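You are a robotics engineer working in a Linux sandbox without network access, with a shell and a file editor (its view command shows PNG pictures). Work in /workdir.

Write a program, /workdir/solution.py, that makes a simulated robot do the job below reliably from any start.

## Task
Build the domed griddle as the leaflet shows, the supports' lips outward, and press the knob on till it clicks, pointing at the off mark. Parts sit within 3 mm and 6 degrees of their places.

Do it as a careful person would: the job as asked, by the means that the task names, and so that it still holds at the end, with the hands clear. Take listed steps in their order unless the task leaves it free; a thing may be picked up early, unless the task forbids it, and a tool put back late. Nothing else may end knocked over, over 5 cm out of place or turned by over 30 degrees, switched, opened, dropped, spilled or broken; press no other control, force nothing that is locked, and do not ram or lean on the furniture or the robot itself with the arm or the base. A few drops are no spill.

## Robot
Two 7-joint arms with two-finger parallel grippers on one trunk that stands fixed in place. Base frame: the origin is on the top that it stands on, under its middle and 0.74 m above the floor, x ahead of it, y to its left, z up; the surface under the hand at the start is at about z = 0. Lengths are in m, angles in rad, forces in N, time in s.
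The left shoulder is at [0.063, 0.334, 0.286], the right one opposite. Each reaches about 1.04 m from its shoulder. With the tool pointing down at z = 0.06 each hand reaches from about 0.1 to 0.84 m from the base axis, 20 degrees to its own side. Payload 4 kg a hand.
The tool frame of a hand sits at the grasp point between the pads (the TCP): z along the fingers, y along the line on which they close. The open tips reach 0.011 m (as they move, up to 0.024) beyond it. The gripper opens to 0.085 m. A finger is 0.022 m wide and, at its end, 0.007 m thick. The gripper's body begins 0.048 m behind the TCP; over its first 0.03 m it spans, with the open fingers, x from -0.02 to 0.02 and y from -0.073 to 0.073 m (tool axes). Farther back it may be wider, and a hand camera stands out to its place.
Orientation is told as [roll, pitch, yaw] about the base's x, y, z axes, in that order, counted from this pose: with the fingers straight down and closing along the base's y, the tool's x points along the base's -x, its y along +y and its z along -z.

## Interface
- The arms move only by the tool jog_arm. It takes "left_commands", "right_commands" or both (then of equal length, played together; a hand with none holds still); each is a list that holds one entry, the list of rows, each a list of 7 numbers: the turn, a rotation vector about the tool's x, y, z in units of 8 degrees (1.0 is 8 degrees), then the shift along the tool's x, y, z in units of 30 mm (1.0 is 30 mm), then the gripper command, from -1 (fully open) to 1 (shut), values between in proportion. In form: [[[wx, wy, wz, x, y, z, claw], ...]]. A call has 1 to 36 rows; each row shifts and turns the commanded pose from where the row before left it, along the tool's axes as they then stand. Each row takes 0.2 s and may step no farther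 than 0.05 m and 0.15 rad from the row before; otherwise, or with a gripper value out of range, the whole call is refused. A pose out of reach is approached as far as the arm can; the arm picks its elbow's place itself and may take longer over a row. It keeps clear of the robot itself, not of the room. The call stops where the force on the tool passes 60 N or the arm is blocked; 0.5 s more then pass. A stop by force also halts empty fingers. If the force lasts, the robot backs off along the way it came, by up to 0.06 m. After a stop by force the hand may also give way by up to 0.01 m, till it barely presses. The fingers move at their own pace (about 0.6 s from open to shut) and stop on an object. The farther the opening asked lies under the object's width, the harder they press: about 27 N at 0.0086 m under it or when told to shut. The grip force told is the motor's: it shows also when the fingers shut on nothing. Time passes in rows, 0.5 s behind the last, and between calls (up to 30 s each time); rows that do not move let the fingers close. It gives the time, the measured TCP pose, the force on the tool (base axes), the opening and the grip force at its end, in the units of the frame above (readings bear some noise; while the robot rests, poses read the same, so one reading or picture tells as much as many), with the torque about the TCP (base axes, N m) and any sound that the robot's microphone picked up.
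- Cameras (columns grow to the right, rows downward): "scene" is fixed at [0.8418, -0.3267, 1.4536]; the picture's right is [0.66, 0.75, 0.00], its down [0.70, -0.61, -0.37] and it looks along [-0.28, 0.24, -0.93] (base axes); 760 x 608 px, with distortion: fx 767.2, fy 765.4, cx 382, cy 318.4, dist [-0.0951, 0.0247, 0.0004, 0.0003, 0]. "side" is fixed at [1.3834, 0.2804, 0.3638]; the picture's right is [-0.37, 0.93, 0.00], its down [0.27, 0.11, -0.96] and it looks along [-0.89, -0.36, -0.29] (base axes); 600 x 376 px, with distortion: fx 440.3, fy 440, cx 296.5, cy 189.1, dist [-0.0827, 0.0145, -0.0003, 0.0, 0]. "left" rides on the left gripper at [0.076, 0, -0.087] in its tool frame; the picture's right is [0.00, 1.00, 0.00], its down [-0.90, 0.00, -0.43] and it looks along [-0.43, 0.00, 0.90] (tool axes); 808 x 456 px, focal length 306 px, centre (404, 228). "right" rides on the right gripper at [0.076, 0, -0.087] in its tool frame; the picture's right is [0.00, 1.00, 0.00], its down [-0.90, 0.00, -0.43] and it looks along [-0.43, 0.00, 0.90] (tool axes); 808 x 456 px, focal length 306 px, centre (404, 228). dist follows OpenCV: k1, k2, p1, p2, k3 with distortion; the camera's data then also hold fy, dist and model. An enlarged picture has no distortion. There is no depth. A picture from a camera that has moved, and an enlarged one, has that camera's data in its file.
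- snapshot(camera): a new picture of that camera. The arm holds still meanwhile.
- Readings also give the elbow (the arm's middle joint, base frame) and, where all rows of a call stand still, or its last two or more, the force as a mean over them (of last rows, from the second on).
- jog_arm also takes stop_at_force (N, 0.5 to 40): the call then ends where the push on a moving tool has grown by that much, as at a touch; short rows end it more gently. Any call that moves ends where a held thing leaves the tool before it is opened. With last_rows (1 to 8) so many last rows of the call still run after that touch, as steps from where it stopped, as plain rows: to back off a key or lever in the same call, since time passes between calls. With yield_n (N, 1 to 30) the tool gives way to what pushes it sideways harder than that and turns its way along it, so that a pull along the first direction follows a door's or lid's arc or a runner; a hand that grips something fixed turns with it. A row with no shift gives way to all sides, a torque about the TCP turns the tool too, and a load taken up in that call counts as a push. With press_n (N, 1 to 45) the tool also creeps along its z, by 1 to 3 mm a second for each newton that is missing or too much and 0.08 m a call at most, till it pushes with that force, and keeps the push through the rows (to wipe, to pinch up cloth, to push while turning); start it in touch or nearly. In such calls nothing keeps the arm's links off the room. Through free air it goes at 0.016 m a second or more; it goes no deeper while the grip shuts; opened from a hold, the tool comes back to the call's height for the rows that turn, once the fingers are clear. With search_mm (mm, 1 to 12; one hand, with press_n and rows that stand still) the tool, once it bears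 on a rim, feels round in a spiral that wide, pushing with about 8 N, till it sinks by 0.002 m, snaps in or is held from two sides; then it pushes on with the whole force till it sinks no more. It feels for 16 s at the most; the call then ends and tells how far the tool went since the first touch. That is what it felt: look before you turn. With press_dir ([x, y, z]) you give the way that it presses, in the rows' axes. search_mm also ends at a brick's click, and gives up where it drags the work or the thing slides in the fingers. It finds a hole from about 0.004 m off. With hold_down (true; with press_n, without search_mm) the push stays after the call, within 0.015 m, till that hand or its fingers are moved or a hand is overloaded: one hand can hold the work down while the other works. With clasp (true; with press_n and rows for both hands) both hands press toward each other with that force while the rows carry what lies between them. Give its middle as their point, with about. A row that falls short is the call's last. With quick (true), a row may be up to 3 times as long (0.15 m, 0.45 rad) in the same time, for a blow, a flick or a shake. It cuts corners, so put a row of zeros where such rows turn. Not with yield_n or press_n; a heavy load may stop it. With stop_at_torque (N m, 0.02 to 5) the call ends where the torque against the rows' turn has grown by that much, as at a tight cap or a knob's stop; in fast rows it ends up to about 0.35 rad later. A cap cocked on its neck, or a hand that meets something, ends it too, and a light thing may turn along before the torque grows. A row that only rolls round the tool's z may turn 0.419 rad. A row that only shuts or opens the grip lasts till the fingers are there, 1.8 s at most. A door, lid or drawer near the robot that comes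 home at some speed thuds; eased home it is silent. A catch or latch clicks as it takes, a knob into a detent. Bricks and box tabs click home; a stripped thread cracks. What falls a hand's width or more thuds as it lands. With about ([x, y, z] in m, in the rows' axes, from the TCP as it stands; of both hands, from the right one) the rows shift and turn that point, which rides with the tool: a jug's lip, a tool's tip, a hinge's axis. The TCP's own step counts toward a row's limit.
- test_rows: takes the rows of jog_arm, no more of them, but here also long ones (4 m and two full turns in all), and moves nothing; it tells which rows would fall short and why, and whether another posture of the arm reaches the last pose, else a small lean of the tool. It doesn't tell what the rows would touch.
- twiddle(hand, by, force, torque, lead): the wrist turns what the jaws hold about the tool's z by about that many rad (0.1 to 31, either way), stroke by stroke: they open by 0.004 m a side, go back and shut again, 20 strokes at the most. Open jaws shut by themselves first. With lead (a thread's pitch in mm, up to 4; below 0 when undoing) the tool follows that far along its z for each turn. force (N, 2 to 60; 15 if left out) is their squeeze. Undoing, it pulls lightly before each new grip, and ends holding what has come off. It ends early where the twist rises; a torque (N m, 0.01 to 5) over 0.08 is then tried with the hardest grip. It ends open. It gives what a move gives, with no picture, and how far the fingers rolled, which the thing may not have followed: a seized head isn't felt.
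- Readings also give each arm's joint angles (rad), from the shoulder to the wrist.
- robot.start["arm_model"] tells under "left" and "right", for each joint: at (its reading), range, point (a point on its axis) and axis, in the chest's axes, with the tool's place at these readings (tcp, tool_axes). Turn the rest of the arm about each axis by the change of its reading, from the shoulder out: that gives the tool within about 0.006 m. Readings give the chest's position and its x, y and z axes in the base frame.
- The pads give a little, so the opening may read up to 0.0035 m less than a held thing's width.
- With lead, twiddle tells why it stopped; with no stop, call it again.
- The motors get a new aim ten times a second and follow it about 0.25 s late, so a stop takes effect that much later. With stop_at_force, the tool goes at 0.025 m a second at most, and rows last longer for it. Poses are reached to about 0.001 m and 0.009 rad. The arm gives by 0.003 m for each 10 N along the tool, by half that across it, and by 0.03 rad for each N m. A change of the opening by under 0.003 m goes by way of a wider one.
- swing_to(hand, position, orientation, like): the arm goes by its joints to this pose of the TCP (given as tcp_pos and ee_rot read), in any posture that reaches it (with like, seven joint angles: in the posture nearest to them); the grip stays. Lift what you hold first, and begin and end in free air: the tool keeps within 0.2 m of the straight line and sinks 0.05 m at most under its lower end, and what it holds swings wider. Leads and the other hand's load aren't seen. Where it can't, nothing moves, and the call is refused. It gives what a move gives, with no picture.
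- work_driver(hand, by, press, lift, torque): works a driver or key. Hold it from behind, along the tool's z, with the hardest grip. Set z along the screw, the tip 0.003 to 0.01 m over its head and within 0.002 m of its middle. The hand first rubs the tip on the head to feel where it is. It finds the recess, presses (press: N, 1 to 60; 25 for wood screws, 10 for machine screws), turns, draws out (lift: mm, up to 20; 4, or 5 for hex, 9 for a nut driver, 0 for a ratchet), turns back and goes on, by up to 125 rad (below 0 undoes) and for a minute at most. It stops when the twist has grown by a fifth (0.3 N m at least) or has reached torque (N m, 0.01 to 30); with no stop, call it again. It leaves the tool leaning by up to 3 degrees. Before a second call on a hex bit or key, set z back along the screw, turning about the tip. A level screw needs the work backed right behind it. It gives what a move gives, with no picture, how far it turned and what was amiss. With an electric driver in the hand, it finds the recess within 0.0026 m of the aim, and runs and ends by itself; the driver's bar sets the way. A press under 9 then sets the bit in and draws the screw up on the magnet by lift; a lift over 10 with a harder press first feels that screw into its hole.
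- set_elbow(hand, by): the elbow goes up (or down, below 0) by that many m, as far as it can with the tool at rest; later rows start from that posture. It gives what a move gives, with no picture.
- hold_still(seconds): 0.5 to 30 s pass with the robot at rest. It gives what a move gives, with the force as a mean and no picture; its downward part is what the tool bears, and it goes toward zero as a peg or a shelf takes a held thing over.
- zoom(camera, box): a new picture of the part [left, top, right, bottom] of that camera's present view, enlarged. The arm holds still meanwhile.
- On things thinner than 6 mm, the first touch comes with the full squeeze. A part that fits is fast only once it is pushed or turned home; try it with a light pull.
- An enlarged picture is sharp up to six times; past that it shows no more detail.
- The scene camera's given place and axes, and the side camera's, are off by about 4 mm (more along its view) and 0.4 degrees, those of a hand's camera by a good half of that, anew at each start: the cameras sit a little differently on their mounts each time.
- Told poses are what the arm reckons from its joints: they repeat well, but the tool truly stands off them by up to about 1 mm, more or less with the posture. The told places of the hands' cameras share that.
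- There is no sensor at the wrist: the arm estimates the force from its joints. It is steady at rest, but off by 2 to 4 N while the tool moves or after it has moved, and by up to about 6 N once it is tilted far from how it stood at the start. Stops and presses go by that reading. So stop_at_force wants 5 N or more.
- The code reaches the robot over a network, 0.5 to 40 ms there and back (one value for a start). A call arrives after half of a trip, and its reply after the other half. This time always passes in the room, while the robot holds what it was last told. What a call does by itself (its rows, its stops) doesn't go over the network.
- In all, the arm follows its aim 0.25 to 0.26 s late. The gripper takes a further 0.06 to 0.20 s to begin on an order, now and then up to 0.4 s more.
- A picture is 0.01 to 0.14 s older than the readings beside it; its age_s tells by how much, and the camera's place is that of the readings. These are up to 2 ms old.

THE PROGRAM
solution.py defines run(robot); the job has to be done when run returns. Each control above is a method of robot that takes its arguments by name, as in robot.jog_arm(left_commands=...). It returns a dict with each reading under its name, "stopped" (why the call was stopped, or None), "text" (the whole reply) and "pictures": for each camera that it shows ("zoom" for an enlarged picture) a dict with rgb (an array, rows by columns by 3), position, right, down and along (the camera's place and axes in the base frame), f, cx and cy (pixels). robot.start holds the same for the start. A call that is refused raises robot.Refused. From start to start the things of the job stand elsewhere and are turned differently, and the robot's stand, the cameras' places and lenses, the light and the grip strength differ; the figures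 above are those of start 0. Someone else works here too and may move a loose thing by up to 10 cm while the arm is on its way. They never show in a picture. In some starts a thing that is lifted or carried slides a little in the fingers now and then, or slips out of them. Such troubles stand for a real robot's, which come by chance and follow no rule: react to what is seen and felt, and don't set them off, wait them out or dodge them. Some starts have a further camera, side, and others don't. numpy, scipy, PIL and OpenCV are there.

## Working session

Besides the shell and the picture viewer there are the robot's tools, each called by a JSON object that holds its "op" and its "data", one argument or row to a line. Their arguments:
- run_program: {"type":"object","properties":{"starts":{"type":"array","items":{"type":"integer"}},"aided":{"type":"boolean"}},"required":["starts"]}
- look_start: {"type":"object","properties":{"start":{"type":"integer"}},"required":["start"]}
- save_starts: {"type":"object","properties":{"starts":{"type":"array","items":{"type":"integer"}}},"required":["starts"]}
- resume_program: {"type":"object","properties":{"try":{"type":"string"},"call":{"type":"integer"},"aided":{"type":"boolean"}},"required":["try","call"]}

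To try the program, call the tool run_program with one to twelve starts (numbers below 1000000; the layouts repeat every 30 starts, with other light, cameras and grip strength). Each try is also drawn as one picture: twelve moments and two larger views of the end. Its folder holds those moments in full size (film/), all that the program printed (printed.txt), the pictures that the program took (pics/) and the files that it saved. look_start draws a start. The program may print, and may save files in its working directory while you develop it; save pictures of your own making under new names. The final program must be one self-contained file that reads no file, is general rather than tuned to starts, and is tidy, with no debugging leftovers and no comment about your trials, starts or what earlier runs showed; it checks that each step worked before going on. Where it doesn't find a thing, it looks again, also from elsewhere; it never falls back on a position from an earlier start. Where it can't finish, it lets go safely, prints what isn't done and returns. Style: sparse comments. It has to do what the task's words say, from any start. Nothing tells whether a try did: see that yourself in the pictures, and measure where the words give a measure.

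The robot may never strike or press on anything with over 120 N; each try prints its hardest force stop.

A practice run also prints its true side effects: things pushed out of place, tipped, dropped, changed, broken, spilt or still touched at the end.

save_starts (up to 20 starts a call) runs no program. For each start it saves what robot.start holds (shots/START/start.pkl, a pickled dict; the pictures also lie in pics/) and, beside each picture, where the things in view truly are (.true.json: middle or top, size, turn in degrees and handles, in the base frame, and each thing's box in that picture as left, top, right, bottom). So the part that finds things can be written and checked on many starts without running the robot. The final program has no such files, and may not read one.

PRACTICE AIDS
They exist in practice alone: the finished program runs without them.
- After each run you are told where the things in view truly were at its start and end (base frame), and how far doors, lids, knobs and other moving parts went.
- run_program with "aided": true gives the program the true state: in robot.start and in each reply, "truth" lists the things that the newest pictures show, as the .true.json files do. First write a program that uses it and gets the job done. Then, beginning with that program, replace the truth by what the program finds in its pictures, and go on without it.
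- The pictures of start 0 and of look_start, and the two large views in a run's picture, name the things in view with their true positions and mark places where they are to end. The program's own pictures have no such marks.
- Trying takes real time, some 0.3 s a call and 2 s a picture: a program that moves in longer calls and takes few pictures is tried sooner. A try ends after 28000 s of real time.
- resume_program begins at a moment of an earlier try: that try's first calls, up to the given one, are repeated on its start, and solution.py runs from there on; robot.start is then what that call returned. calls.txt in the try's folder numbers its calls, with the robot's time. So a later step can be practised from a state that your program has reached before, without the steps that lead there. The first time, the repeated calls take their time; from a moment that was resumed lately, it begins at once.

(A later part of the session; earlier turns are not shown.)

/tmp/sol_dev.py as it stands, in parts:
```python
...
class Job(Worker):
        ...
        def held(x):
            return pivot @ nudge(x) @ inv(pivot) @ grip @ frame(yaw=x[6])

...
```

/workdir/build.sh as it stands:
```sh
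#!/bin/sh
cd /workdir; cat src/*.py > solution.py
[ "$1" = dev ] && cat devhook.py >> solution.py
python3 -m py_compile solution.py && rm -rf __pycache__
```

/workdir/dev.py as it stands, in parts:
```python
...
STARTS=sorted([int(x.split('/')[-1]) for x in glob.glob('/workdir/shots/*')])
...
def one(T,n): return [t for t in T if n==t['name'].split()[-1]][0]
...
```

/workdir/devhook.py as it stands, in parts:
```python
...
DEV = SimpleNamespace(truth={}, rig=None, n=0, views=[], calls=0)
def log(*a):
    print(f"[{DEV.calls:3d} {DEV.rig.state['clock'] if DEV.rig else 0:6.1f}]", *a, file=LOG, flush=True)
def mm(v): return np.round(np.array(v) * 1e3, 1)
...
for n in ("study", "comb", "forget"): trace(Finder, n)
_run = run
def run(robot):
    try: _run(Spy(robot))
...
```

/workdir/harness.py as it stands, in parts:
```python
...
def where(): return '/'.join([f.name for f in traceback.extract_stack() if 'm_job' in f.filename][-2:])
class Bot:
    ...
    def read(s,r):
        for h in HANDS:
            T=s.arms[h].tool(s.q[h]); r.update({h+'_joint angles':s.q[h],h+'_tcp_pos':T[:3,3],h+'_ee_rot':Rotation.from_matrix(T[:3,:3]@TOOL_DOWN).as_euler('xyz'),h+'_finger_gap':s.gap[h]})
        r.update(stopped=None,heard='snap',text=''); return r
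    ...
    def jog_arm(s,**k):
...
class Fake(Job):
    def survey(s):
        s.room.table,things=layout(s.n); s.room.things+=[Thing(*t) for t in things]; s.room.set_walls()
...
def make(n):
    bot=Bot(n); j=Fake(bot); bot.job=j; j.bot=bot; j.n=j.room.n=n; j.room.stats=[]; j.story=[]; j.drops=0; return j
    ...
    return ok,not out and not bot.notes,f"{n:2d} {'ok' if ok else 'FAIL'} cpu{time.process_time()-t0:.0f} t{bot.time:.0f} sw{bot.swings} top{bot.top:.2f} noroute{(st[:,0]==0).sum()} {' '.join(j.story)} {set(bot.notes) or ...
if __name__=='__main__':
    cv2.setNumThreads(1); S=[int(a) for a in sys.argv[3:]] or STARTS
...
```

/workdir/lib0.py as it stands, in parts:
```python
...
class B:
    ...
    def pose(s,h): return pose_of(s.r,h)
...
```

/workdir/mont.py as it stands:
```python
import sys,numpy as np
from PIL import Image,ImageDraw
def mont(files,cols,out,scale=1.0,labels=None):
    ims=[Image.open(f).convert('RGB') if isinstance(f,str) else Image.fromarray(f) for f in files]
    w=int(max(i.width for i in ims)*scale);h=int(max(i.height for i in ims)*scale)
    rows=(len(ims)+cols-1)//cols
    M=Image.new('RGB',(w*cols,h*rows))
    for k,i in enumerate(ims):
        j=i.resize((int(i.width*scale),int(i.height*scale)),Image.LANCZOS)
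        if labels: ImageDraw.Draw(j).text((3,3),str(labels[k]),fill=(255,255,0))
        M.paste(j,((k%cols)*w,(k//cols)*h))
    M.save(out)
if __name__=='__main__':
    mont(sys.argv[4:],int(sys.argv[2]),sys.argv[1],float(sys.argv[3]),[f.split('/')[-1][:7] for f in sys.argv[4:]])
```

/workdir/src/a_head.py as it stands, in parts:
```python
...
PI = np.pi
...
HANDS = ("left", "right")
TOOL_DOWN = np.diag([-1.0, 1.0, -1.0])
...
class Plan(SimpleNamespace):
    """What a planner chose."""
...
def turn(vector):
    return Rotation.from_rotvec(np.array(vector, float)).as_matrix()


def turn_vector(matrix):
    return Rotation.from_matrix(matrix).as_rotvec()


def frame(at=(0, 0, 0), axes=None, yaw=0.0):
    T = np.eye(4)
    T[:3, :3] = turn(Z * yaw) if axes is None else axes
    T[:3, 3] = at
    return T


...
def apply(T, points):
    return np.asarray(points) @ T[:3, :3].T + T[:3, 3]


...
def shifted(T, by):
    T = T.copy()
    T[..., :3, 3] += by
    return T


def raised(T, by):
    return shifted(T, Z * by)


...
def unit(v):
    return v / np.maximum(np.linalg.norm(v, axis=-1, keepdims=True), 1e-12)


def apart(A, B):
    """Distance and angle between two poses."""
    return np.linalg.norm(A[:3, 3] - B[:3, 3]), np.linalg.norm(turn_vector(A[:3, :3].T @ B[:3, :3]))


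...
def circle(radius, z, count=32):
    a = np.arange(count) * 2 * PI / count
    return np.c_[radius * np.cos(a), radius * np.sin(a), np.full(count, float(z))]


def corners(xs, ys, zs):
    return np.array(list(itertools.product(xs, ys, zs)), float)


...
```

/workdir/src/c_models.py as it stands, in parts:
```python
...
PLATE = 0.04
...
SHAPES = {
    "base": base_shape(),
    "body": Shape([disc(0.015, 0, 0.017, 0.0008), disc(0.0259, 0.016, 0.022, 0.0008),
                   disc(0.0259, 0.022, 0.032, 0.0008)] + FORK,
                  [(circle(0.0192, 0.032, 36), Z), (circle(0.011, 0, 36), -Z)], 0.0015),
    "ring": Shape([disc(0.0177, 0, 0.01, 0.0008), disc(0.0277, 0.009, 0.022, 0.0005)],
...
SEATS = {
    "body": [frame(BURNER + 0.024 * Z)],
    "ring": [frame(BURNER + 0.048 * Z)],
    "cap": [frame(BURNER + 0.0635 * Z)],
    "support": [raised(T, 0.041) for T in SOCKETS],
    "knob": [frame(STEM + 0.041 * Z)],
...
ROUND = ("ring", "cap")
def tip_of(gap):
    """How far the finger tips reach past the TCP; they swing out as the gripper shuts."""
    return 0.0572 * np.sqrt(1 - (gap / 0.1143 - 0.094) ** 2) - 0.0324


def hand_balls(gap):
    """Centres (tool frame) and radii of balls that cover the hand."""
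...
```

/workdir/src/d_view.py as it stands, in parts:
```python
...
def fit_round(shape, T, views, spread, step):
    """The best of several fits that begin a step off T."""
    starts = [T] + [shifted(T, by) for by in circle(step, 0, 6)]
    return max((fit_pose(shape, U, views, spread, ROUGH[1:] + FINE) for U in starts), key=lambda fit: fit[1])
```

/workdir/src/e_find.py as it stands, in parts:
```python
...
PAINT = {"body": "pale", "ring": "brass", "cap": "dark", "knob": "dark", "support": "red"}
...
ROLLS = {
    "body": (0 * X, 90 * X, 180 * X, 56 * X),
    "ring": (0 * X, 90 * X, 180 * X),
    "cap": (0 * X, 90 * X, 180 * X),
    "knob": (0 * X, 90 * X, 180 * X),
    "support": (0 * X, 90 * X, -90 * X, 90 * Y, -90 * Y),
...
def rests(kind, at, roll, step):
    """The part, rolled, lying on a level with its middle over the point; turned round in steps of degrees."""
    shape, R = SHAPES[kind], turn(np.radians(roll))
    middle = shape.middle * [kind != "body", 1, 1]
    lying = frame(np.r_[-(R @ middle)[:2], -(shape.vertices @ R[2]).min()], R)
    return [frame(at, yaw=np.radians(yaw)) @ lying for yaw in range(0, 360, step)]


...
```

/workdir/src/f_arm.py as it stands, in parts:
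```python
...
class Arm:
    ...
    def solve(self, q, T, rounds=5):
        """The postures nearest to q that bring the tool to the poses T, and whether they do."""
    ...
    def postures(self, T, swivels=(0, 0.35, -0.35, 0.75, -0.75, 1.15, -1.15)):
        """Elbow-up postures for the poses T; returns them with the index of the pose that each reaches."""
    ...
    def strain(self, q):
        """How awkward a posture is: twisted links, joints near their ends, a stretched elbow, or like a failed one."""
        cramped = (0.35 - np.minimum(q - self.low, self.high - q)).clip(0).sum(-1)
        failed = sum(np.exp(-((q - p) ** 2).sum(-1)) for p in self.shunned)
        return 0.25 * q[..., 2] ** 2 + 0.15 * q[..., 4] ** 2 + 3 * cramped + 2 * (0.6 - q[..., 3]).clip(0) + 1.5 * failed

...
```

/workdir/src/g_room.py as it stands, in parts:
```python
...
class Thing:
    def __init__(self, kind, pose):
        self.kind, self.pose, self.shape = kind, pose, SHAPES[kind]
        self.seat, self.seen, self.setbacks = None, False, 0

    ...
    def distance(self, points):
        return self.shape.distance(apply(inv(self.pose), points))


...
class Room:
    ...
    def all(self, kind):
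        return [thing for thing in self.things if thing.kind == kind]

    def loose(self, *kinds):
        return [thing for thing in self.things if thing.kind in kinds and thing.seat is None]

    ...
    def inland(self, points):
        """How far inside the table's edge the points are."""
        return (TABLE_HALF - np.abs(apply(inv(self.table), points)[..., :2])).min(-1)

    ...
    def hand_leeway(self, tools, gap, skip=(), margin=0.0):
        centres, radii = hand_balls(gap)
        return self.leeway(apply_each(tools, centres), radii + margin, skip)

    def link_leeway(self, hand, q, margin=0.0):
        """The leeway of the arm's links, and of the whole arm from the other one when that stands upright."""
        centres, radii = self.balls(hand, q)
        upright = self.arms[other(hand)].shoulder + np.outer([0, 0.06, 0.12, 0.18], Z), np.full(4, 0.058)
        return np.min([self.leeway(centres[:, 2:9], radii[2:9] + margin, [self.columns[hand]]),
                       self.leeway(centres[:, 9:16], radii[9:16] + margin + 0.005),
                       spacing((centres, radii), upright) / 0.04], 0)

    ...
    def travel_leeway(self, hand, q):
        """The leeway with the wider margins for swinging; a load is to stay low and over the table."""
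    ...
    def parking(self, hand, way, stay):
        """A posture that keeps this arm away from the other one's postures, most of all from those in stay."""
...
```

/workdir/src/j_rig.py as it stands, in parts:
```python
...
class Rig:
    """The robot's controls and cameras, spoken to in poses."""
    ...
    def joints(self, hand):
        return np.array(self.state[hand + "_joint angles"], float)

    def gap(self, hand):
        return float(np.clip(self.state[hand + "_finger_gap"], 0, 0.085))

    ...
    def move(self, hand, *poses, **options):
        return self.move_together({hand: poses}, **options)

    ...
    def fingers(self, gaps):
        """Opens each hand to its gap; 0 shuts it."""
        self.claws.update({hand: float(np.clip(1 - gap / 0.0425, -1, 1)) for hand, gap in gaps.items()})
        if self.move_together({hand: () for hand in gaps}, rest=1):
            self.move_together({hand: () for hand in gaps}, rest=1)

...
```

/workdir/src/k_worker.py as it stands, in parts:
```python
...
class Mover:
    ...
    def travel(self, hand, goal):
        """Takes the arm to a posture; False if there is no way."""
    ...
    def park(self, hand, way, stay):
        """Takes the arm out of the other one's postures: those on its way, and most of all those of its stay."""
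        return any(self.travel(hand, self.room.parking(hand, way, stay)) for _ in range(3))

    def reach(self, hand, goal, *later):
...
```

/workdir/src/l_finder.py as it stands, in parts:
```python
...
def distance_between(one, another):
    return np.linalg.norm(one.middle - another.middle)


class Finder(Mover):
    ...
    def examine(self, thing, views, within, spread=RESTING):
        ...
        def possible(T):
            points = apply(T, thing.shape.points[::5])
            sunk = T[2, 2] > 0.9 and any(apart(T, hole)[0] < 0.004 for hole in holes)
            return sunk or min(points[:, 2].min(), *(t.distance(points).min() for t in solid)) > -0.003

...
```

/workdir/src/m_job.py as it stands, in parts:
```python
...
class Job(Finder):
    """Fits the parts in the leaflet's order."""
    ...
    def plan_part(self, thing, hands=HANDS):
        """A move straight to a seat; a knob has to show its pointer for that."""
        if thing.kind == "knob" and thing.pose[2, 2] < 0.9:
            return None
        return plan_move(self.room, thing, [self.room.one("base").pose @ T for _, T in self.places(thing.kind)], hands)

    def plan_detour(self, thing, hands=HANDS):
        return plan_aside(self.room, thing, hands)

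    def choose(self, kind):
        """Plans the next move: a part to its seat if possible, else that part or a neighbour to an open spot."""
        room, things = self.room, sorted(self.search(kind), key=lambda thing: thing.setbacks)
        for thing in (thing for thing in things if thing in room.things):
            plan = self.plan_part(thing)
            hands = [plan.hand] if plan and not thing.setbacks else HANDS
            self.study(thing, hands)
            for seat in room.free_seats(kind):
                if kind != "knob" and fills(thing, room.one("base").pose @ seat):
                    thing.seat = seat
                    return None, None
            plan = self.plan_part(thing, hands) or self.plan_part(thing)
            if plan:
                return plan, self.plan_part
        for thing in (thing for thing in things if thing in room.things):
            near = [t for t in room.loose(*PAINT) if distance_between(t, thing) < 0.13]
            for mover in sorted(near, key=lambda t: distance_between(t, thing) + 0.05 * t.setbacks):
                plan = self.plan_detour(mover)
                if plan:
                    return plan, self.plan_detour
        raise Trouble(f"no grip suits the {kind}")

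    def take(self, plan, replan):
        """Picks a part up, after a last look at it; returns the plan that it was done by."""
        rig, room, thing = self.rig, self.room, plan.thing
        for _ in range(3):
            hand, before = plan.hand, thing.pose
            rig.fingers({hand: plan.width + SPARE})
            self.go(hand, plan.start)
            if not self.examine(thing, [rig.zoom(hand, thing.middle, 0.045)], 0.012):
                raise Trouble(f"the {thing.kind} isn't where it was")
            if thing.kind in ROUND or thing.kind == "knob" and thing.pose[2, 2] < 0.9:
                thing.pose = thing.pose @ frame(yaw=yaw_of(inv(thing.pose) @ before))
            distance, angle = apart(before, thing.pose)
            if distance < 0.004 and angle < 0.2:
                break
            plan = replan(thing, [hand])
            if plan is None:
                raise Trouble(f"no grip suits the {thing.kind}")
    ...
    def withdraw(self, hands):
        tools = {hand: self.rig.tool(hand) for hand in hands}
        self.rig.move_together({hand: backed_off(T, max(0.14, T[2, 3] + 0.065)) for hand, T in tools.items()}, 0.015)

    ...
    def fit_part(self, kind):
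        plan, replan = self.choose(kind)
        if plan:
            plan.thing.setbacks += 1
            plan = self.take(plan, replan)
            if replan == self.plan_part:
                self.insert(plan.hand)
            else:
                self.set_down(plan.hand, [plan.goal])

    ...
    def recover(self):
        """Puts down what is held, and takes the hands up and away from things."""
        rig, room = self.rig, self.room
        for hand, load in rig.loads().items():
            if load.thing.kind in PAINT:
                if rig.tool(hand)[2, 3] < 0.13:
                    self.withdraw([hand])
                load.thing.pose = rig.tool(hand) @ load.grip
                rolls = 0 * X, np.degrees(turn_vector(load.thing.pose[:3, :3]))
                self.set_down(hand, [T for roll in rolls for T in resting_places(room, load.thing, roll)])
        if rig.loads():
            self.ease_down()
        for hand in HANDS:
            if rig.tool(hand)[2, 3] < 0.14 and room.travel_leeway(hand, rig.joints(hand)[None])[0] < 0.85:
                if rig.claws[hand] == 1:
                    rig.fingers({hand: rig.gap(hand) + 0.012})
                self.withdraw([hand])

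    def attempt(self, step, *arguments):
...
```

```bash
cd /workdir && cp -r src /tmp/src_018 && cat dev.py | head -40 && cat > drops.py <<'E'
"""Monte Carlo: can a dropped part be recovered by the planner?  drops.py seed n_per_layout kinds"""
from harness import *
ORDER=['body','ring','cap','support','knob']
def stage(n,kind,rng):
    j=make(n); j.survey(); r=j.room; base=r.one('base')
    for k in ORDER[:ORDER.index(kind)]:
        for t,seat in zip(r.all(k),SEATS[k]): t.seat=seat; t.pose=base.pose@seat
    L=r.all(kind); rng.shuffle(L)
    if kind=='support':
        for t,seat in list(zip(L[1:],SEATS[kind]))[:rng.integers(3)]: t.seat=seat; t.pose=base.pose@seat
    r.things.remove(L[0]); return j,L[0]
def fall(room,kind,near,rng,sigma):
    base=room.one('base')
    for _ in range(300):
        at=near*[1,1,0]+np.r_[rng.normal(0,sigma,2),0]
        if base.distance(at+0.02*Z)<-0.004: at[2]=PLATE
        rolls=ROLLS[kind]; w=np.array({'support':[.05,.33,.33,.15,.14],'body':[.4,.1,.3,.2]}.get(kind,[.45,.15,.4])); T=rests(kind,at,rolls[rng.choice(len(rolls),p=w/w.sum())],7); T=T[rng.integers(len(T))]
        if kind!='support': T=T@frame(yaw=rng.uniform(0,2*PI))
        way=unit(np.r_[rng.normal(0,1,2),0]); best=None
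        for s in (0,0.002,0.004,0.007,0.01,0.014,0.018,0.023):
            U=shifted(T,way*s); P=apply(U,SHAPES[kind].points[::3]); P=P[P[:,2]>at[2]+0.0006]
            m=apply(U,SHAPES[kind].middle)
            if apply(U,SHAPES[kind].vertices)[:,2].min()>at[2]-0.001 and room.inland(m)>0.02 and (base.distance(m*[1,1,0]+0.02*Z)<-0.004)==bool(at[2]) and all(t.distance(P).min()>0.0004 for t in room.things): return U
def case(a):
    n,kind,seed=a; rng=np.random.default_rng([n,ORDER.index(kind),seed]); j,th=stage(n,kind,rng); r=j.room
    w=0 if rng.random()<0.6 else rng.random(); T=fall(r,kind,th.middle*(1-w)+w*r.one('base').middle,rng,0.04)
    if T is None: return None
    t=Thing(kind,T); r.things.append(t); return j,t
def trial(a):
    c=case(a)
    if c is None: return a,'none',''
    j,t=c; r=j.room; t0=time.process_time(); T0=t.pose; story=[]
    near=min((o for o in r.things if o is not t),key=lambda o:o.distance(apply(T0,t.shape.points)).min() if not(o.kind=='base' and T0[2,3]>0.035) else 9)
    info=f"mid{t.middle*1e3} up{T0[2,:3]} near {near.kind} {near.distance(apply(T0,t.shape.points)).min()*1e3:.0f}"
    for step in range(5):
        if j.plan_part(t): return a,'ok'+''.join(story),info+f' {time.process_time()-t0:.0f}s'
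        p=j.plan_detour(t); m=t
        if not p:
            for m in sorted([o for o in r.loose(*PAINT) if o is not t and distance_between(o,t)<0.1],key=lambda o:distance_between(o,t)):
                p=j.plan_detour(m)
                if p: break
        if not p: return a,'STUCK'+''.join(story),info
        m.pose=p.goal.copy(); tilt=np.degrees(np.arccos(m.pose[2,2]*.99999)); story.append(f' {"" if m is t else "n"}{tilt:.0f}')
        if 20<tilt<85 and abs(tilt-56)>2:
            to={'body':56,'knob':90}.get(m.kind,0); ax=unit(np.cross(Z,m.pose[:3,2])); m.pose=frame([*m.pose[:2,3],0],turn(ax*np.radians(to-tilt))@m.pose[:3,:3]); m.pose[2,3]-=apply(m.pose,m.shape.vertices)[:,2].min()
    return a,'LOOP',info+''.join(story)
if __name__=='__main__':
    from collections import Counter
    cv2.setNumThreads(1); seed,N=int(sys.argv[1]),int(sys.argv[2])
    for kind in sys.argv[3:] or ORDER:
        t0=time.time()
        with Pool(2) as P: R=P.map(trial,[(n,kind,seed*1000+k) for n in STARTS for k in range(N)],2)
        print(kind,dict(Counter(r[1] for r in R)),f'{time.time()-t0:.0f}s')
        for r in [r for r in R if not r[1].startswith('ok')][:int(os.environ.get('SHOW',12))]: print('  ',*r)
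E
export OMP_NUM_THREADS=1 OPENBLAS_NUM_THREADS=1; timeout 570 python3 drops.py 1 3
```

```text
import json,glob,pickle,sys,numpy as np,cv2
from PIL import Image
from mont import mont
STARTS=sorted([int(x.split('/')[-1]) for x in glob.glob('/workdir/shots/*')])
def start(s): return pickle.load(open(f'/workdir/shots/{s}/start.pkl','rb'))
def truth(s):
    T={}
    for f in glob.glob(f'/workdir/shots/{s}/pics/*.true.json'):
        for t in json.load(open(f))['things']: T[(t['name'],tuple(t['centre']))]=t
    return [t for k,t in sorted(T.items())]
def one(T,n): return [t for t in T if n==t['name'].split()[-1]][0]
def loadpic(f):
    d=json.load(open(f[:-4]+'.json')); d['rgb']=np.array(Image.open(f).convert('RGB')); return d
def lastrun(k=1): return sorted(glob.glob('/workdir/runs/*'))[-k]
def load(*names):
    g={}
    for f in sorted(glob.glob('/workdir/src/*.py')):
        if not names or f.split('/')[-1][0] in names: exec(compile(open(f).read(),f,'exec'),g)
    return g
def overlay(g,view,items,col=(0,255,0),up=1):
    im=cv2.resize(view.rgb,None,fx=up,fy=up,interpolation=cv2.INTER_CUBIC)
    for sh,T in items:
        p,px,n=g['edge_samples'](sh,T,view)
        for u in (px+.5)*up-.5: cv2.circle(im,(int(u[0]*16),int(u[1]*16)),10,col,-1,cv2.LINE_AA,4)
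    return im
def rect(view,T,xs,ys,res):
    u,v=np.meshgrid(np.arange(xs[0],xs[1],res),np.arange(ys[1],ys[0],-res))
    P=np.stack([u,v,0*u],-1)@T[:3,:3].T+T[:3,3]; uv=view.project(P).astype('f4')
    return cv2.remap(view.rgb,uv,None,cv2.INTER_LINEAR)
def grid(im,xs,ys,res,step):
    im=im.copy()
    for x in np.arange(np.ceil(xs[0]/step),xs[1]/step):
        u=int(round((x*step-xs[0])/res)); im[::3,min(u,im.shape[1]-1)]=(0,255,0); cv2.putText(im,str(int(round(x*step*1000))),(u+1,10),0,0.35,(255,255,0))
    for y in np.arange(np.ceil(ys[0]/step),ys[1]/step):
        v=int(round((ys[1]-y*step)/res)); im[min(v,im.shape[0]-1),::3]=(0,255,0); cv2.putText(im,str(int(round(y*step*1000))),(1,v-1),0,0.35,(255,255,0))
    return im
body {'ok': 59, 'ok 70': 27, 'ok n0 70': 1, 'ok 56': 1, 'STUCK': 1, 'STUCK n0': 1} 48s
   (9, 'body', 1002) STUCK mid[ 218.79 -403.21   16.  ] up[-0.  0. -1.] near leaflet 46
   (10, 'body', 1001) STUCK n0 mid[292.06  36.78  26.94] up[ 0.15 -0.99  0.  ] near cap 11
ring {'ok': 51, 'ok 72': 33, 'ok 180 72': 3, 'STUCK': 2, 'ok n0 n0': 1} 80s
   (17, 'ring', 1002) STUCK mid[89.41 61.45 27.7 ] up[0.39 0.92 0.  ] near trunk 18
   (27, 'ring', 1001) STUCK mid[ 65.85 -21.97  27.7 ] up[ 0.92 -0.4   0.  ] near trunk 2
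cap {'ok': 53, 'ok 76': 34, 'ok 90': 3} 50s
support {'ok': 38, 'STUCK': 21, 'ok 90 0': 1, 'ok 90': 15, 'ok 0': 6, 'STUCK n0': 6, 'ok n0 90': 2, 'ok n0': 1} 11s
   (1, 'support', 1000) STUCK mid[295.64 -55.35  10.9 ] up[-1.  0.  0.] near rack 9
   (4, 'support', 1001) STUCK mid[ 437.16 -315.89   10.9 ] up[1. 0. 0.] near base 5
   (4, 'support', 1002) STUCK mid[ 424.21 -553.3     6.6 ] up[ 0. -1.  0.] near rack 2
   (5, 'support', 1000) STUCK n0 mid[ 253.02 -153.76   10.9 ] up[1. 0. 0.] near rack 2
   (6, 'support', 1000) STUCK mid[289.27 199.73  46.6 ] up[0. 1. 0.] near ring 28
   (6, 'support', 1001) STUCK mid[631.92 -79.04  10.9 ] up[1. 0. 0.] near leaflet 3
   (7, 'support', 1001) STUCK mid[ 229.13 -443.83    6.6 ] up[ 0. -1.  0.] near leaflet 103
   (8, 'support', 1000) STUCK mid[ 101.43 -258.1     6.6 ] up[ 0. -1.  0.] near column 9
   (9, 'support', 1002) STUCK mid[ 213.02 -230.4     6.6 ] up[0. 1. 0.] near rack 15
   (10, 'support', 1000) STUCK n0 mid[ 133.52 -229.57   10.9 ] up[1. 0. 0.] near rack 7
   (12, 'support', 1000) STUCK mid[  88.43 -256.52    6.6 ] up[0. 1. 0.] near column 12
   (16, 'support', 1000) STUCK mid[337.57   9.53  10.9 ] up[-1.  0.  0.] near base 2
knob {'ok': 46, 'ok 90 0': 29, 'ok 90 90 0': 6, 'LOOP': 1, 'ok 0': 8} 94s
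   (2, 'knob', 1002) LOOP mid[230.88 -75.25  16.5 ] up[-0.75 -0.66  0.  ] near base 49 90 90 90 90 90
```

```bash
cd /workdir && cat > src/h_grips.py <<'E'
# ---------------------------------------------------------------- gripping the small parts

# Widths across the part's y and x, height of the grip's middle, how far the tips go past it, their lowest place.
GRIPS = {
    "body": (0.0518, 0.0518, 0.024, 0.005, 0.018),
    "ring": (0.0554, 0.0554, 0.0155, 0.006, 0.003),
    "cap": (0.0556, 0.0556, 0.0125, 0.0035, 0.004),
    "knob": (0.033, 0.033, 0.011, 0.006, 0.004),
    "support": (0.0132, 0.0218, 0.03, 0.007, 0.0145),
}
# A support can also be pinched end to end, beside its lip or on it: the widths and the grips' middles.
ENDWAYS = ((0.0407, np.array([-0.003, 0, 0.02035])), (0.0517, np.array([0.0078, 0, 0.02585])))
# The lean (degrees) at which an overturned part is set down: the discs then tip upright, the knob lies on its side.
TIPPED = {"body": 70, "ring": 72, "cap": 76, "knob": 90, "support": 90}


def pinches(kind, tight):
    """Ways to pinch a part: a turn that brings y onto the closing line, the width and the grip's middle."""
    across_y, across_x, height = GRIPS[kind][:3]
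    heights, step = ([height, 0.017, 0.037][:1 + 2 * tight], 90) if kind == "support" else ([height], 15)
    ways = [(turn(Z * np.radians(yaw)), across_x if yaw % 180 else across_y, h * Z)
            for yaw in range(0, 360, step) for h in heights]
    if tight and kind == "support":
        ways += [(turn(X * side * PI / 2), width, middle) for side in (1, -1) for width, middle in ENDWAYS]
    return ways


def grips(thing, goal, tight=False):
    """Poses of the tool on the part that suit both its place and the goal; in a tight spot also poorer ones."""
    bite, lowest = GRIPS[thing.kind][3:]
    offsets = corners(np.linspace(-0.009, 0.009, 19), [0], np.arange(bite, -0.001, -0.0005))
    aims = corners((0, -0.008, 0.008), [0], (bite, 0.002)) if tight else [bite * Z]
    misses = 100 * np.linalg.norm((offsets[:, None] - aims) * [0.5, 0, 1], axis=2)
    ups, found = np.array([thing.pose[2, :3], goal[2, :3]]), []
    grounds = np.where(ups[:, 2] > 0.9, lowest, (thing.shape.vertices @ ups.T).min(0) + 0.002)
    grounds = np.maximum(grounds, [0.002 - thing.pose[2, 3], 0.002 - goal[2, 3]])
    for (R, width, middle), tilt in itertools.product(pinches(thing.kind, tight), range(-180, 180, 10)):
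        axes = R @ turn(Y * np.radians(tilt)) @ TOOL_DOWN
        leans, slants = np.arccos((-ups @ axes[:, 2]).clip(-1, 1)), np.abs(ups @ axes[:, :2])
        if leans.max() > 1.25 or slants[:, 1].max() > 0.6:
            continue
        tips = middle + offsets @ axes.T
        clear = (tips @ ups.T - slants @ [0.011, width / 2] >= grounds).all(1)
        centres, radii = hand_balls(width + 0.003)
        for k in set(np.where(clear[:, None], misses, np.inf).argmin(0)) if clear.any() else ():
            tool = frame(tips[k] - tip_of(width) * axes[:, 2], axes)
            if (thing.shape.distance(apply(tool, centres)) - radii).min() > 0.001:
                cost = (leans**2).sum() + 3 * slants[:, 1].sum() + misses[k, 0]
                found.append(Plan(tool=tool, width=width, opening=width + (0.008 if tight else 0.013), cost=cost))
    return found


def backed_off(tools, height):
    """The tool poses lifted straight, and from there up and back till the TCP is that high."""
    near = raised(tools, 0.03)
    way = Z - tools[..., :3, 2]
    return near, shifted(near, way / way[..., 2:] * (height - near[..., 2:3, 3]).clip(0.02))


def approaches(room, hand, tools, gap, height, skip, least=1.0):
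    """For each tool pose: the cost of going there from above, and the posture to start from."""
    arm, cost, start = room.arms[hand], np.full(len(tools), np.inf), np.zeros((len(tools), 7))
    near, far = backed_off(tools, height)
    leeway = np.min([room.hand_leeway(T, gap, skip) for T in (tools, (tools + near) / 2, near, (near + far) / 2)]
                    + [room.hand_leeway(far, gap, skip, 0.01)], 0)
    fits = np.flatnonzero(leeway > least)
    q, index = arm.postures(tools[fits]) if len(fits) else ([], [])
    if len(q):
        index = fits[index]
        above, reached = arm.solve(q, far[index], 6)
        links = np.minimum(room.link_leeway(hand, q), room.link_leeway(hand, above, 0.007))
        total = (np.maximum(arm.strain(q), arm.strain(above)) + 2 / links.clip(0.1) + 2 / leeway[index]
                 + 0.1 * np.abs(above - room.rig.joints(hand)).max(1))
        for k in np.argsort(-total):
            if reached[k] and links[k] > least and above[k, 3] > 0.3:
                cost[index[k]], start[index[k]] = total[k], above[k]
    return cost, start


def beneath(room, thing):
    """The part itself and those that it is to lie on."""
    return [thing] + [t for t in room.things if thing.kind in ROUND and t.seat is not None]


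def turns_of(kind, place):
    """The poses in which a part of that kind fills the place."""
    step = 15 if kind in ROUND else 180 if kind == "dome" else 360
    return [place @ frame(yaw=yaw) for yaw in np.radians(range(0, 360, step))]


def picks(room, thing, pose, options, hands, least=1.0):
    """Those of the grips that one of the hands can take on the part in that pose, the best first."""
    found = []
    for hand, opening in itertools.product(hands, {grip.opening for grip in options}):
        group = [grip for grip in options if grip.opening == opening]
        costs, starts = approaches(room, hand, pose @ [grip.tool for grip in group], opening, 0.115, [thing], least)
        found += [Plan(**{**vars(grip), "cost": grip.cost + cost}, thing=thing, hand=hand, start=start)
                  for grip, cost, start in zip(group, costs, starts) if np.isfinite(cost)]
    return sorted(found, key=lambda pick: pick.cost)


def plan_move(room, thing, goals, hands=HANDS, tight=False):
    """The best hand and grip for taking a part from where it is to one of the goals (all leaning alike), or None."""
    best, skip = None, beneath(room, thing)
    options = grips(thing, goals[0], tight) if goals else []
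    for pick in picks(room, thing, thing.pose, options, hands, 0.5 if tight else 1.0)[:80]:
        if best and pick.cost + 0.7 > best.cost:
            break
        costs, _ = approaches(room, pick.hand, np.array(goals) @ pick.tool, pick.width + 0.008, 0.15, skip)
        pick.cost, pick.goal = pick.cost + costs.min(), goals[costs.argmin()]
        if pick.cost < (best.cost if best else np.inf):
            best = pick
    return best


def open_spots(room, thing):
    """Three points on the table with room round them, the handiest first."""
    points = corners(np.arange(0.15, 0.8, 0.025), np.arange(-0.8, 0.8, 0.025), [0])
    clear = np.min([t.distance(points + 0.012 * Z) for t in room.things if t is not thing] + [room.inland(points)], 0)
    reach = np.linalg.norm(points[:, None] - [arm.shoulder for arm in room.arms.values()], axis=2).min(1)
    cost = (sum(0.4 * np.linalg.norm(points - t.middle, axis=1) for t in (thing, room.one("base")))
            + np.abs(reach - 0.55) - 5 * clear.clip(max=0.11))
    spots = []
    for k in np.argsort(cost):
        if len(spots) < 3 and clear[k] > 0.06 and all(np.linalg.norm(points[k] - spot) > 0.12 for spot in spots):
            spots.append(points[k])
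    return spots


def resting_places(room, thing, roll):
    """Poses in open spots for the part rolled that way; a lying one is to be easy to stand up from them."""
    places = [T for spot in open_spots(room, thing) for T in rests(thing.kind, spot, roll, 45)]
    if not places or abs(places[0][2, 2]) > 0.2:
        return places
    options = sorted(grips(Thing(thing.kind, places[0]), frame()), key=lambda grip: grip.cost)[:4]
    costs = [min((pick.cost for pick in picks(room, thing, T, options, HANDS)), default=99) for T in places]
    return [T for T, cost in zip(places, costs) if cost < min(costs) + 1.5]


def plan_aside(room, thing, hands=HANDS):
    """A move to an open spot of the table that leaves the part as near to upright as one grip can."""
    sides = circle(TIPPED[thing.kind], 0, 4 if thing.kind == "support" else 12) if thing.pose[2, 2] < -0.5 else []
    as_it_is = [np.degrees(turn_vector(thing.pose[:3, :3]))]
    for rolls, tight in (([0 * X], False), (sides, False), (as_it_is, False), (as_it_is, True)):
        plans = [plan_move(room, thing, resting_places(room, thing, roll), hands, tight) for roll in rolls]
        if any(plans):
            return min(filter(None, plans), key=lambda plan: plan.cost)
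    return None


E
sed -i 's/rig.fingers({hand: plan.width + SPARE})/rig.fingers({hand: plan.opening})/' src/m_job.py
export OMP_NUM_THREADS=1 OPENBLAS_NUM_THREADS=1; timeout 570 python3 drops.py 1 4 support
```

```text
support {'ok': 46, 'ok 90': 51, 'ok 0': 13, 'ok 90 0': 8, 'STUCK': 2} 64s
   (6, 'support', 1001) STUCK mid[631.92 -79.04  10.9 ] up[1. 0. 0.] near leaflet 3
   (27, 'support', 1002) STUCK mid[475.9   20.25   6.6 ] up[0. 1. 0.] near base 4
```

```bash
cd /workdir && export OMP_NUM_THREADS=1 OPENBLAS_NUM_THREADS=1; timeout 575 python3 drops.py 2 4 body ring cap knob
```

```text
body {'ok': 70, 'ok 70': 31, 'ok 90 0': 1, 'ok 0': 7, 'ok 56': 2, 'ok 90': 1, 'LOOP': 1, 'STUCK': 1, 'ok 180 70': 4, 'ok 90 90 0': 1, 'ok 70 0': 1} 82s
   (9, 'body', 2002) LOOP mid[ 173.55 -313.12   16.  ] up[ 0.  0. -1.] near support 27 180 180 180 180 180
   (9, 'body', 2003) STUCK mid[ 250.13 -302.07   20.82] up[-0.03 -0.83  0.56] near leaflet 14
ring {'ok 72': 50, 'ok': 63, 'ok 180 72': 4, 'ok 90': 2, 'ok 0': 1} 105s
cap {'ok': 69, 'ok 76': 45, 'ok 180 76': 3, 'ok 90': 3} 79s
knob {'ok 0': 16, 'ok 90 0': 49, 'ok': 52, 'STUCK': 3} 230s
   (1, 'knob', 2000) STUCK mid[-53.26 -41.72  10.3 ] up[-0. -0. -1.] near trunk 0
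   (12, 'knob', 2002) STUCK mid[519.2   -8.09  56.5 ] up[-0.39 -0.92  0.  ] near ring 3
   (18, 'knob', 2001) STUCK mid[26.53 72.03 16.5 ] up[-0.58 -0.82  0.  ] near trunk 7
```

```bash
cd /workdir && export OMP_NUM_THREADS=1 OPENBLAS_NUM_THREADS=1; cat > t7.py <<'E'
from drops import *
j,t=case((9,'body',2002)); r=j.room
for o in r.things: print(o.kind,o.middle)
for k in range(3):
    print('spots',open_spots(r,t))
    p=j.plan_detour(t); print(p.hand,p.goal[:3,3],p.goal[2,:3],p.cost); t.pose=p.goal
    for roll in circle(70,0,12):
        g=resting_places(r,t,roll); o=grips(t,g[0]); print(len(g),len(o),len(picks(r,t,t.pose,o,HANDS)),end='; ')
    print()
E
python3 t7.py
```

```text
trunk [-0.11  0.    0.47]
column [0.06 0.33 0.17]
column [ 0.06 -0.33  0.17]
cap [ 0.25 -0.11  0.01]
knob [ 0.24 -0.02  0.01]
support [ 0.12 -0.27  0.03]
support [ 0.22 -0.18  0.03]
support [ 0.33 -0.19  0.03]
ring [0.11 0.   0.01]
base [0.45 0.04 0.04]
dome [ 0.78 -0.04  0.03]
leaflet [ 0.5  -0.35  0.13]
rack [ 0.21 -0.18  0.01]
body [ 0.17 -0.31  0.02]
spots [array([0.52, 0.28, 0.  ]), array([0.22, 0.13, 0.  ]), array([ 0.42, -0.17,  0.  ])]
left [ 0.42 -0.17  0.03] [-0.  0. -1.] 4.505344359847292
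24 6 0; 24 16 2; 24 32 6; 24 36 2; 24 32 4; 24 16 2; 24 6 0; 24 10 1; 24 26 1; 24 36 0; 24 26 1; 24 10 1; 
spots [array([0.52, 0.28, 0.  ]), array([ 0.42, -0.17,  0.  ]), array([0.22, 0.13, 0.  ])]
left [ 0.42 -0.17  0.03] [-0.  0. -1.] 1.7373190686767215
24 6 0; 24 16 0; 24 32 2; 24 36 6; 24 32 7; 24 16 3; 24 6 1; 24 10 0; 24 26 0; 24 36 2; 24 26 3; 24 10 0; 
spots [array([0.52, 0.28, 0.  ]), array([ 0.42, -0.17,  0.  ]), array([0.22, 0.13, 0.  ])]
left [ 0.42 -0.17  0.03] [-0.  0. -1.] 1.6695350262387634
24 6 0; 24 16 0; 24 32 2; 24 36 6; 24 32 7; 24 16 3; 24 6 1; 24 10 0; 24 26 0; 24 36 2; 24 26 3; 24 10 0; 
```

```bash
cd /workdir && python3 - <<'E'
import re
def sub(f,a,b,n=1):
    s=open(f).read(); assert s.count(a)>=1,(f,a); open(f,'w').write(s.replace(a,b) if n==0 else s.replace(a,b,n))
sub('src/d_view.py','''    """The best of several fits that begin a step off T."""
    starts = [T] + [shifted(T, by) for by in circle(step, 0, 6)]
''','''    """The best of several fits that begin a step off T, shifted or turned."""
    starts = [shifted(T @ frame(yaw=side * step / shape.radius), by)
              for side in (0, 1, -1) for by in (0, *circle(step, 0, 4 if side else 6))]
''')
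sub('src/l_finder.py','sunk = T[2, 2] > 0.9 and any(apart(T, hole)[0] < 0.004 for hole in holes)',
 'sunk = T[2, 2] > 0.9 and any((np.abs(T - hole)[:3, 3] < (0.008, 0.008, 0.003)).all() for hole in holes)')
sub('src/g_room.py','self.seat, self.seen, self.setbacks = None, False, 0','self.seat, self.seen, self.trail = None, False, []')
sub('src/h_grips.py','''            + np.abs(reach - 0.55) - 5 * clear.clip(max=0.11))''','''            + sum(np.linalg.norm(points - place, axis=1) < 0.1 for place in thing.trail)
            + np.abs(reach - 0.55) - 5 * clear.clip(max=0.11))''')
sub('src/m_job.py','key=lambda thing: thing.setbacks)','key=lambda thing: len(thing.trail))')
sub('src/m_job.py','if plan and not thing.setbacks else','if plan and not thing.trail else')
sub('src/m_job.py','0.05 * t.setbacks','0.05 * len(t.trail)')
sub('src/m_job.py','plan.thing.setbacks += 1','plan.thing.trail.append(plan.thing.middle)')
sub('src/m_job.py','''            if rig.tool(hand)[2, 3] < 0.14 and room.travel_leeway(hand, rig.joints(hand)[None])[0] < 0.85:
                if rig.claws[hand] == 1:
                    rig.fingers({hand: rig.gap(hand) + 0.012})
                self.withdraw([hand])''','''            if rig.claws[hand] == 1:
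                rig.fingers({hand: rig.gap(hand) + 0.012})
            if rig.tool(hand)[2, 3] < 0.14 and room.travel_leeway(hand, rig.joints(hand)[None])[0] < 0.85:
                self.withdraw([hand])''')
sub('src/k_worker.py','''        return any(self.travel(hand, self.room.parking(hand, way, stay)) for _ in range(3))
''','''        for _ in range(3):
            goal = self.room.parking(hand, way, stay)
            if np.abs(goal - self.rig.joints(hand)).max() < 0.2 or self.travel(hand, goal):
                return True
        return False
''')
sub('drops.py','m.pose=p.goal.copy();','m.trail.append(m.middle); m.pose=p.goal.copy();')
sub('devhook.py','''_run = run
''','''FORCE = 0.0
_take = Job.take
def take(s, plan, replan):
    plan = _take(s, plan, replan)
    if not hasattr(DEV, "rng"): DEV.rng = np.random.default_rng(int(s.rig.robot.start["pictures"]["scene"]["rgb"].astype(int).sum())); DEV.forced = []
    if DEV.rng.random() < FORCE and DEV.forced.count(plan.thing.kind) < 1 + (plan.thing.kind == "support"):
        DEV.forced.append(plan.thing.kind); DEV.pending = plan.hand
        if DEV.rng.random() < 0.55: drop(s.rig)
    return plan
def drop(rig):
    hand, DEV.pending = DEV.pending, None; log("FORCED DROP", rig.held[hand].thing.kind, mm(rig.tool(hand)[:3, 3]))
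    rig.robot.robot.jog_arm(**{hand + "_commands": [[[0] * 6 + [max(-1, 1 - (rig.gap(hand) + 0.02) / 0.0425)]] * 3]})
    rig.robot.robot.jog_arm(**{hand + "_commands": [[[0] * 6 + [1]]]}); DEV.calls += 2
    rig.move(hand, rig.aims[hand], rest=1)
_swing = Rig.swing
def swing(s, hand, goal):
    if getattr(DEV, "pending", None) == hand and s.held[hand]:
        DEV.pending = None; _swing(s, hand, s.joints(hand) + DEV.rng.uniform(0.3, 1) * (goal - s.joints(hand))); DEV.pending = hand; drop(s)
    _swing(s, hand, goal)
Rig.swing = swing
Job.take = take
_run = run
''')
E
sed -i 's/^FORCE = .*/FORCE = 0.45/' devhook.py
export OMP_NUM_THREADS=1 OPENBLAS_NUM_THREADS=1; timeout 570 python3 harness.py 0.35 1 | cut -c1-420
```

```text
ok 30 clean 30 of 30
```

```bash
cd /workdir && grep -n "^FORCE" devhook.py && grep -n "trail" src/*.py | cut -c1-140 && ./build.sh dev && python3 -c "import ast;ast.parse(open('solution.py').read());print('parses')"
```

```text
117:FORCE = 0.45
src/g_room.py:11:        self.seat, self.seen, self.trail = None, False, []
src/h_grips.py:122:            + sum(np.linalg.norm(points - place, axis=1) < 0.1 for place in thing.trail)
src/m_job.py:25:        room, things = self.room, sorted(self.search(kind), key=lambda thing: len(thing.trail))
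src/m_job.py:28:            hands = [plan.hand] if plan and not thing.trail else HANDS
src/m_job.py:39:            for mover in sorted(near, key=lambda t: distance_between(t, thing) + 0.05 * len(t.trail)):
src/m_job.py:195:            plan.thing.trail.append(plan.thing.middle)
parses
```

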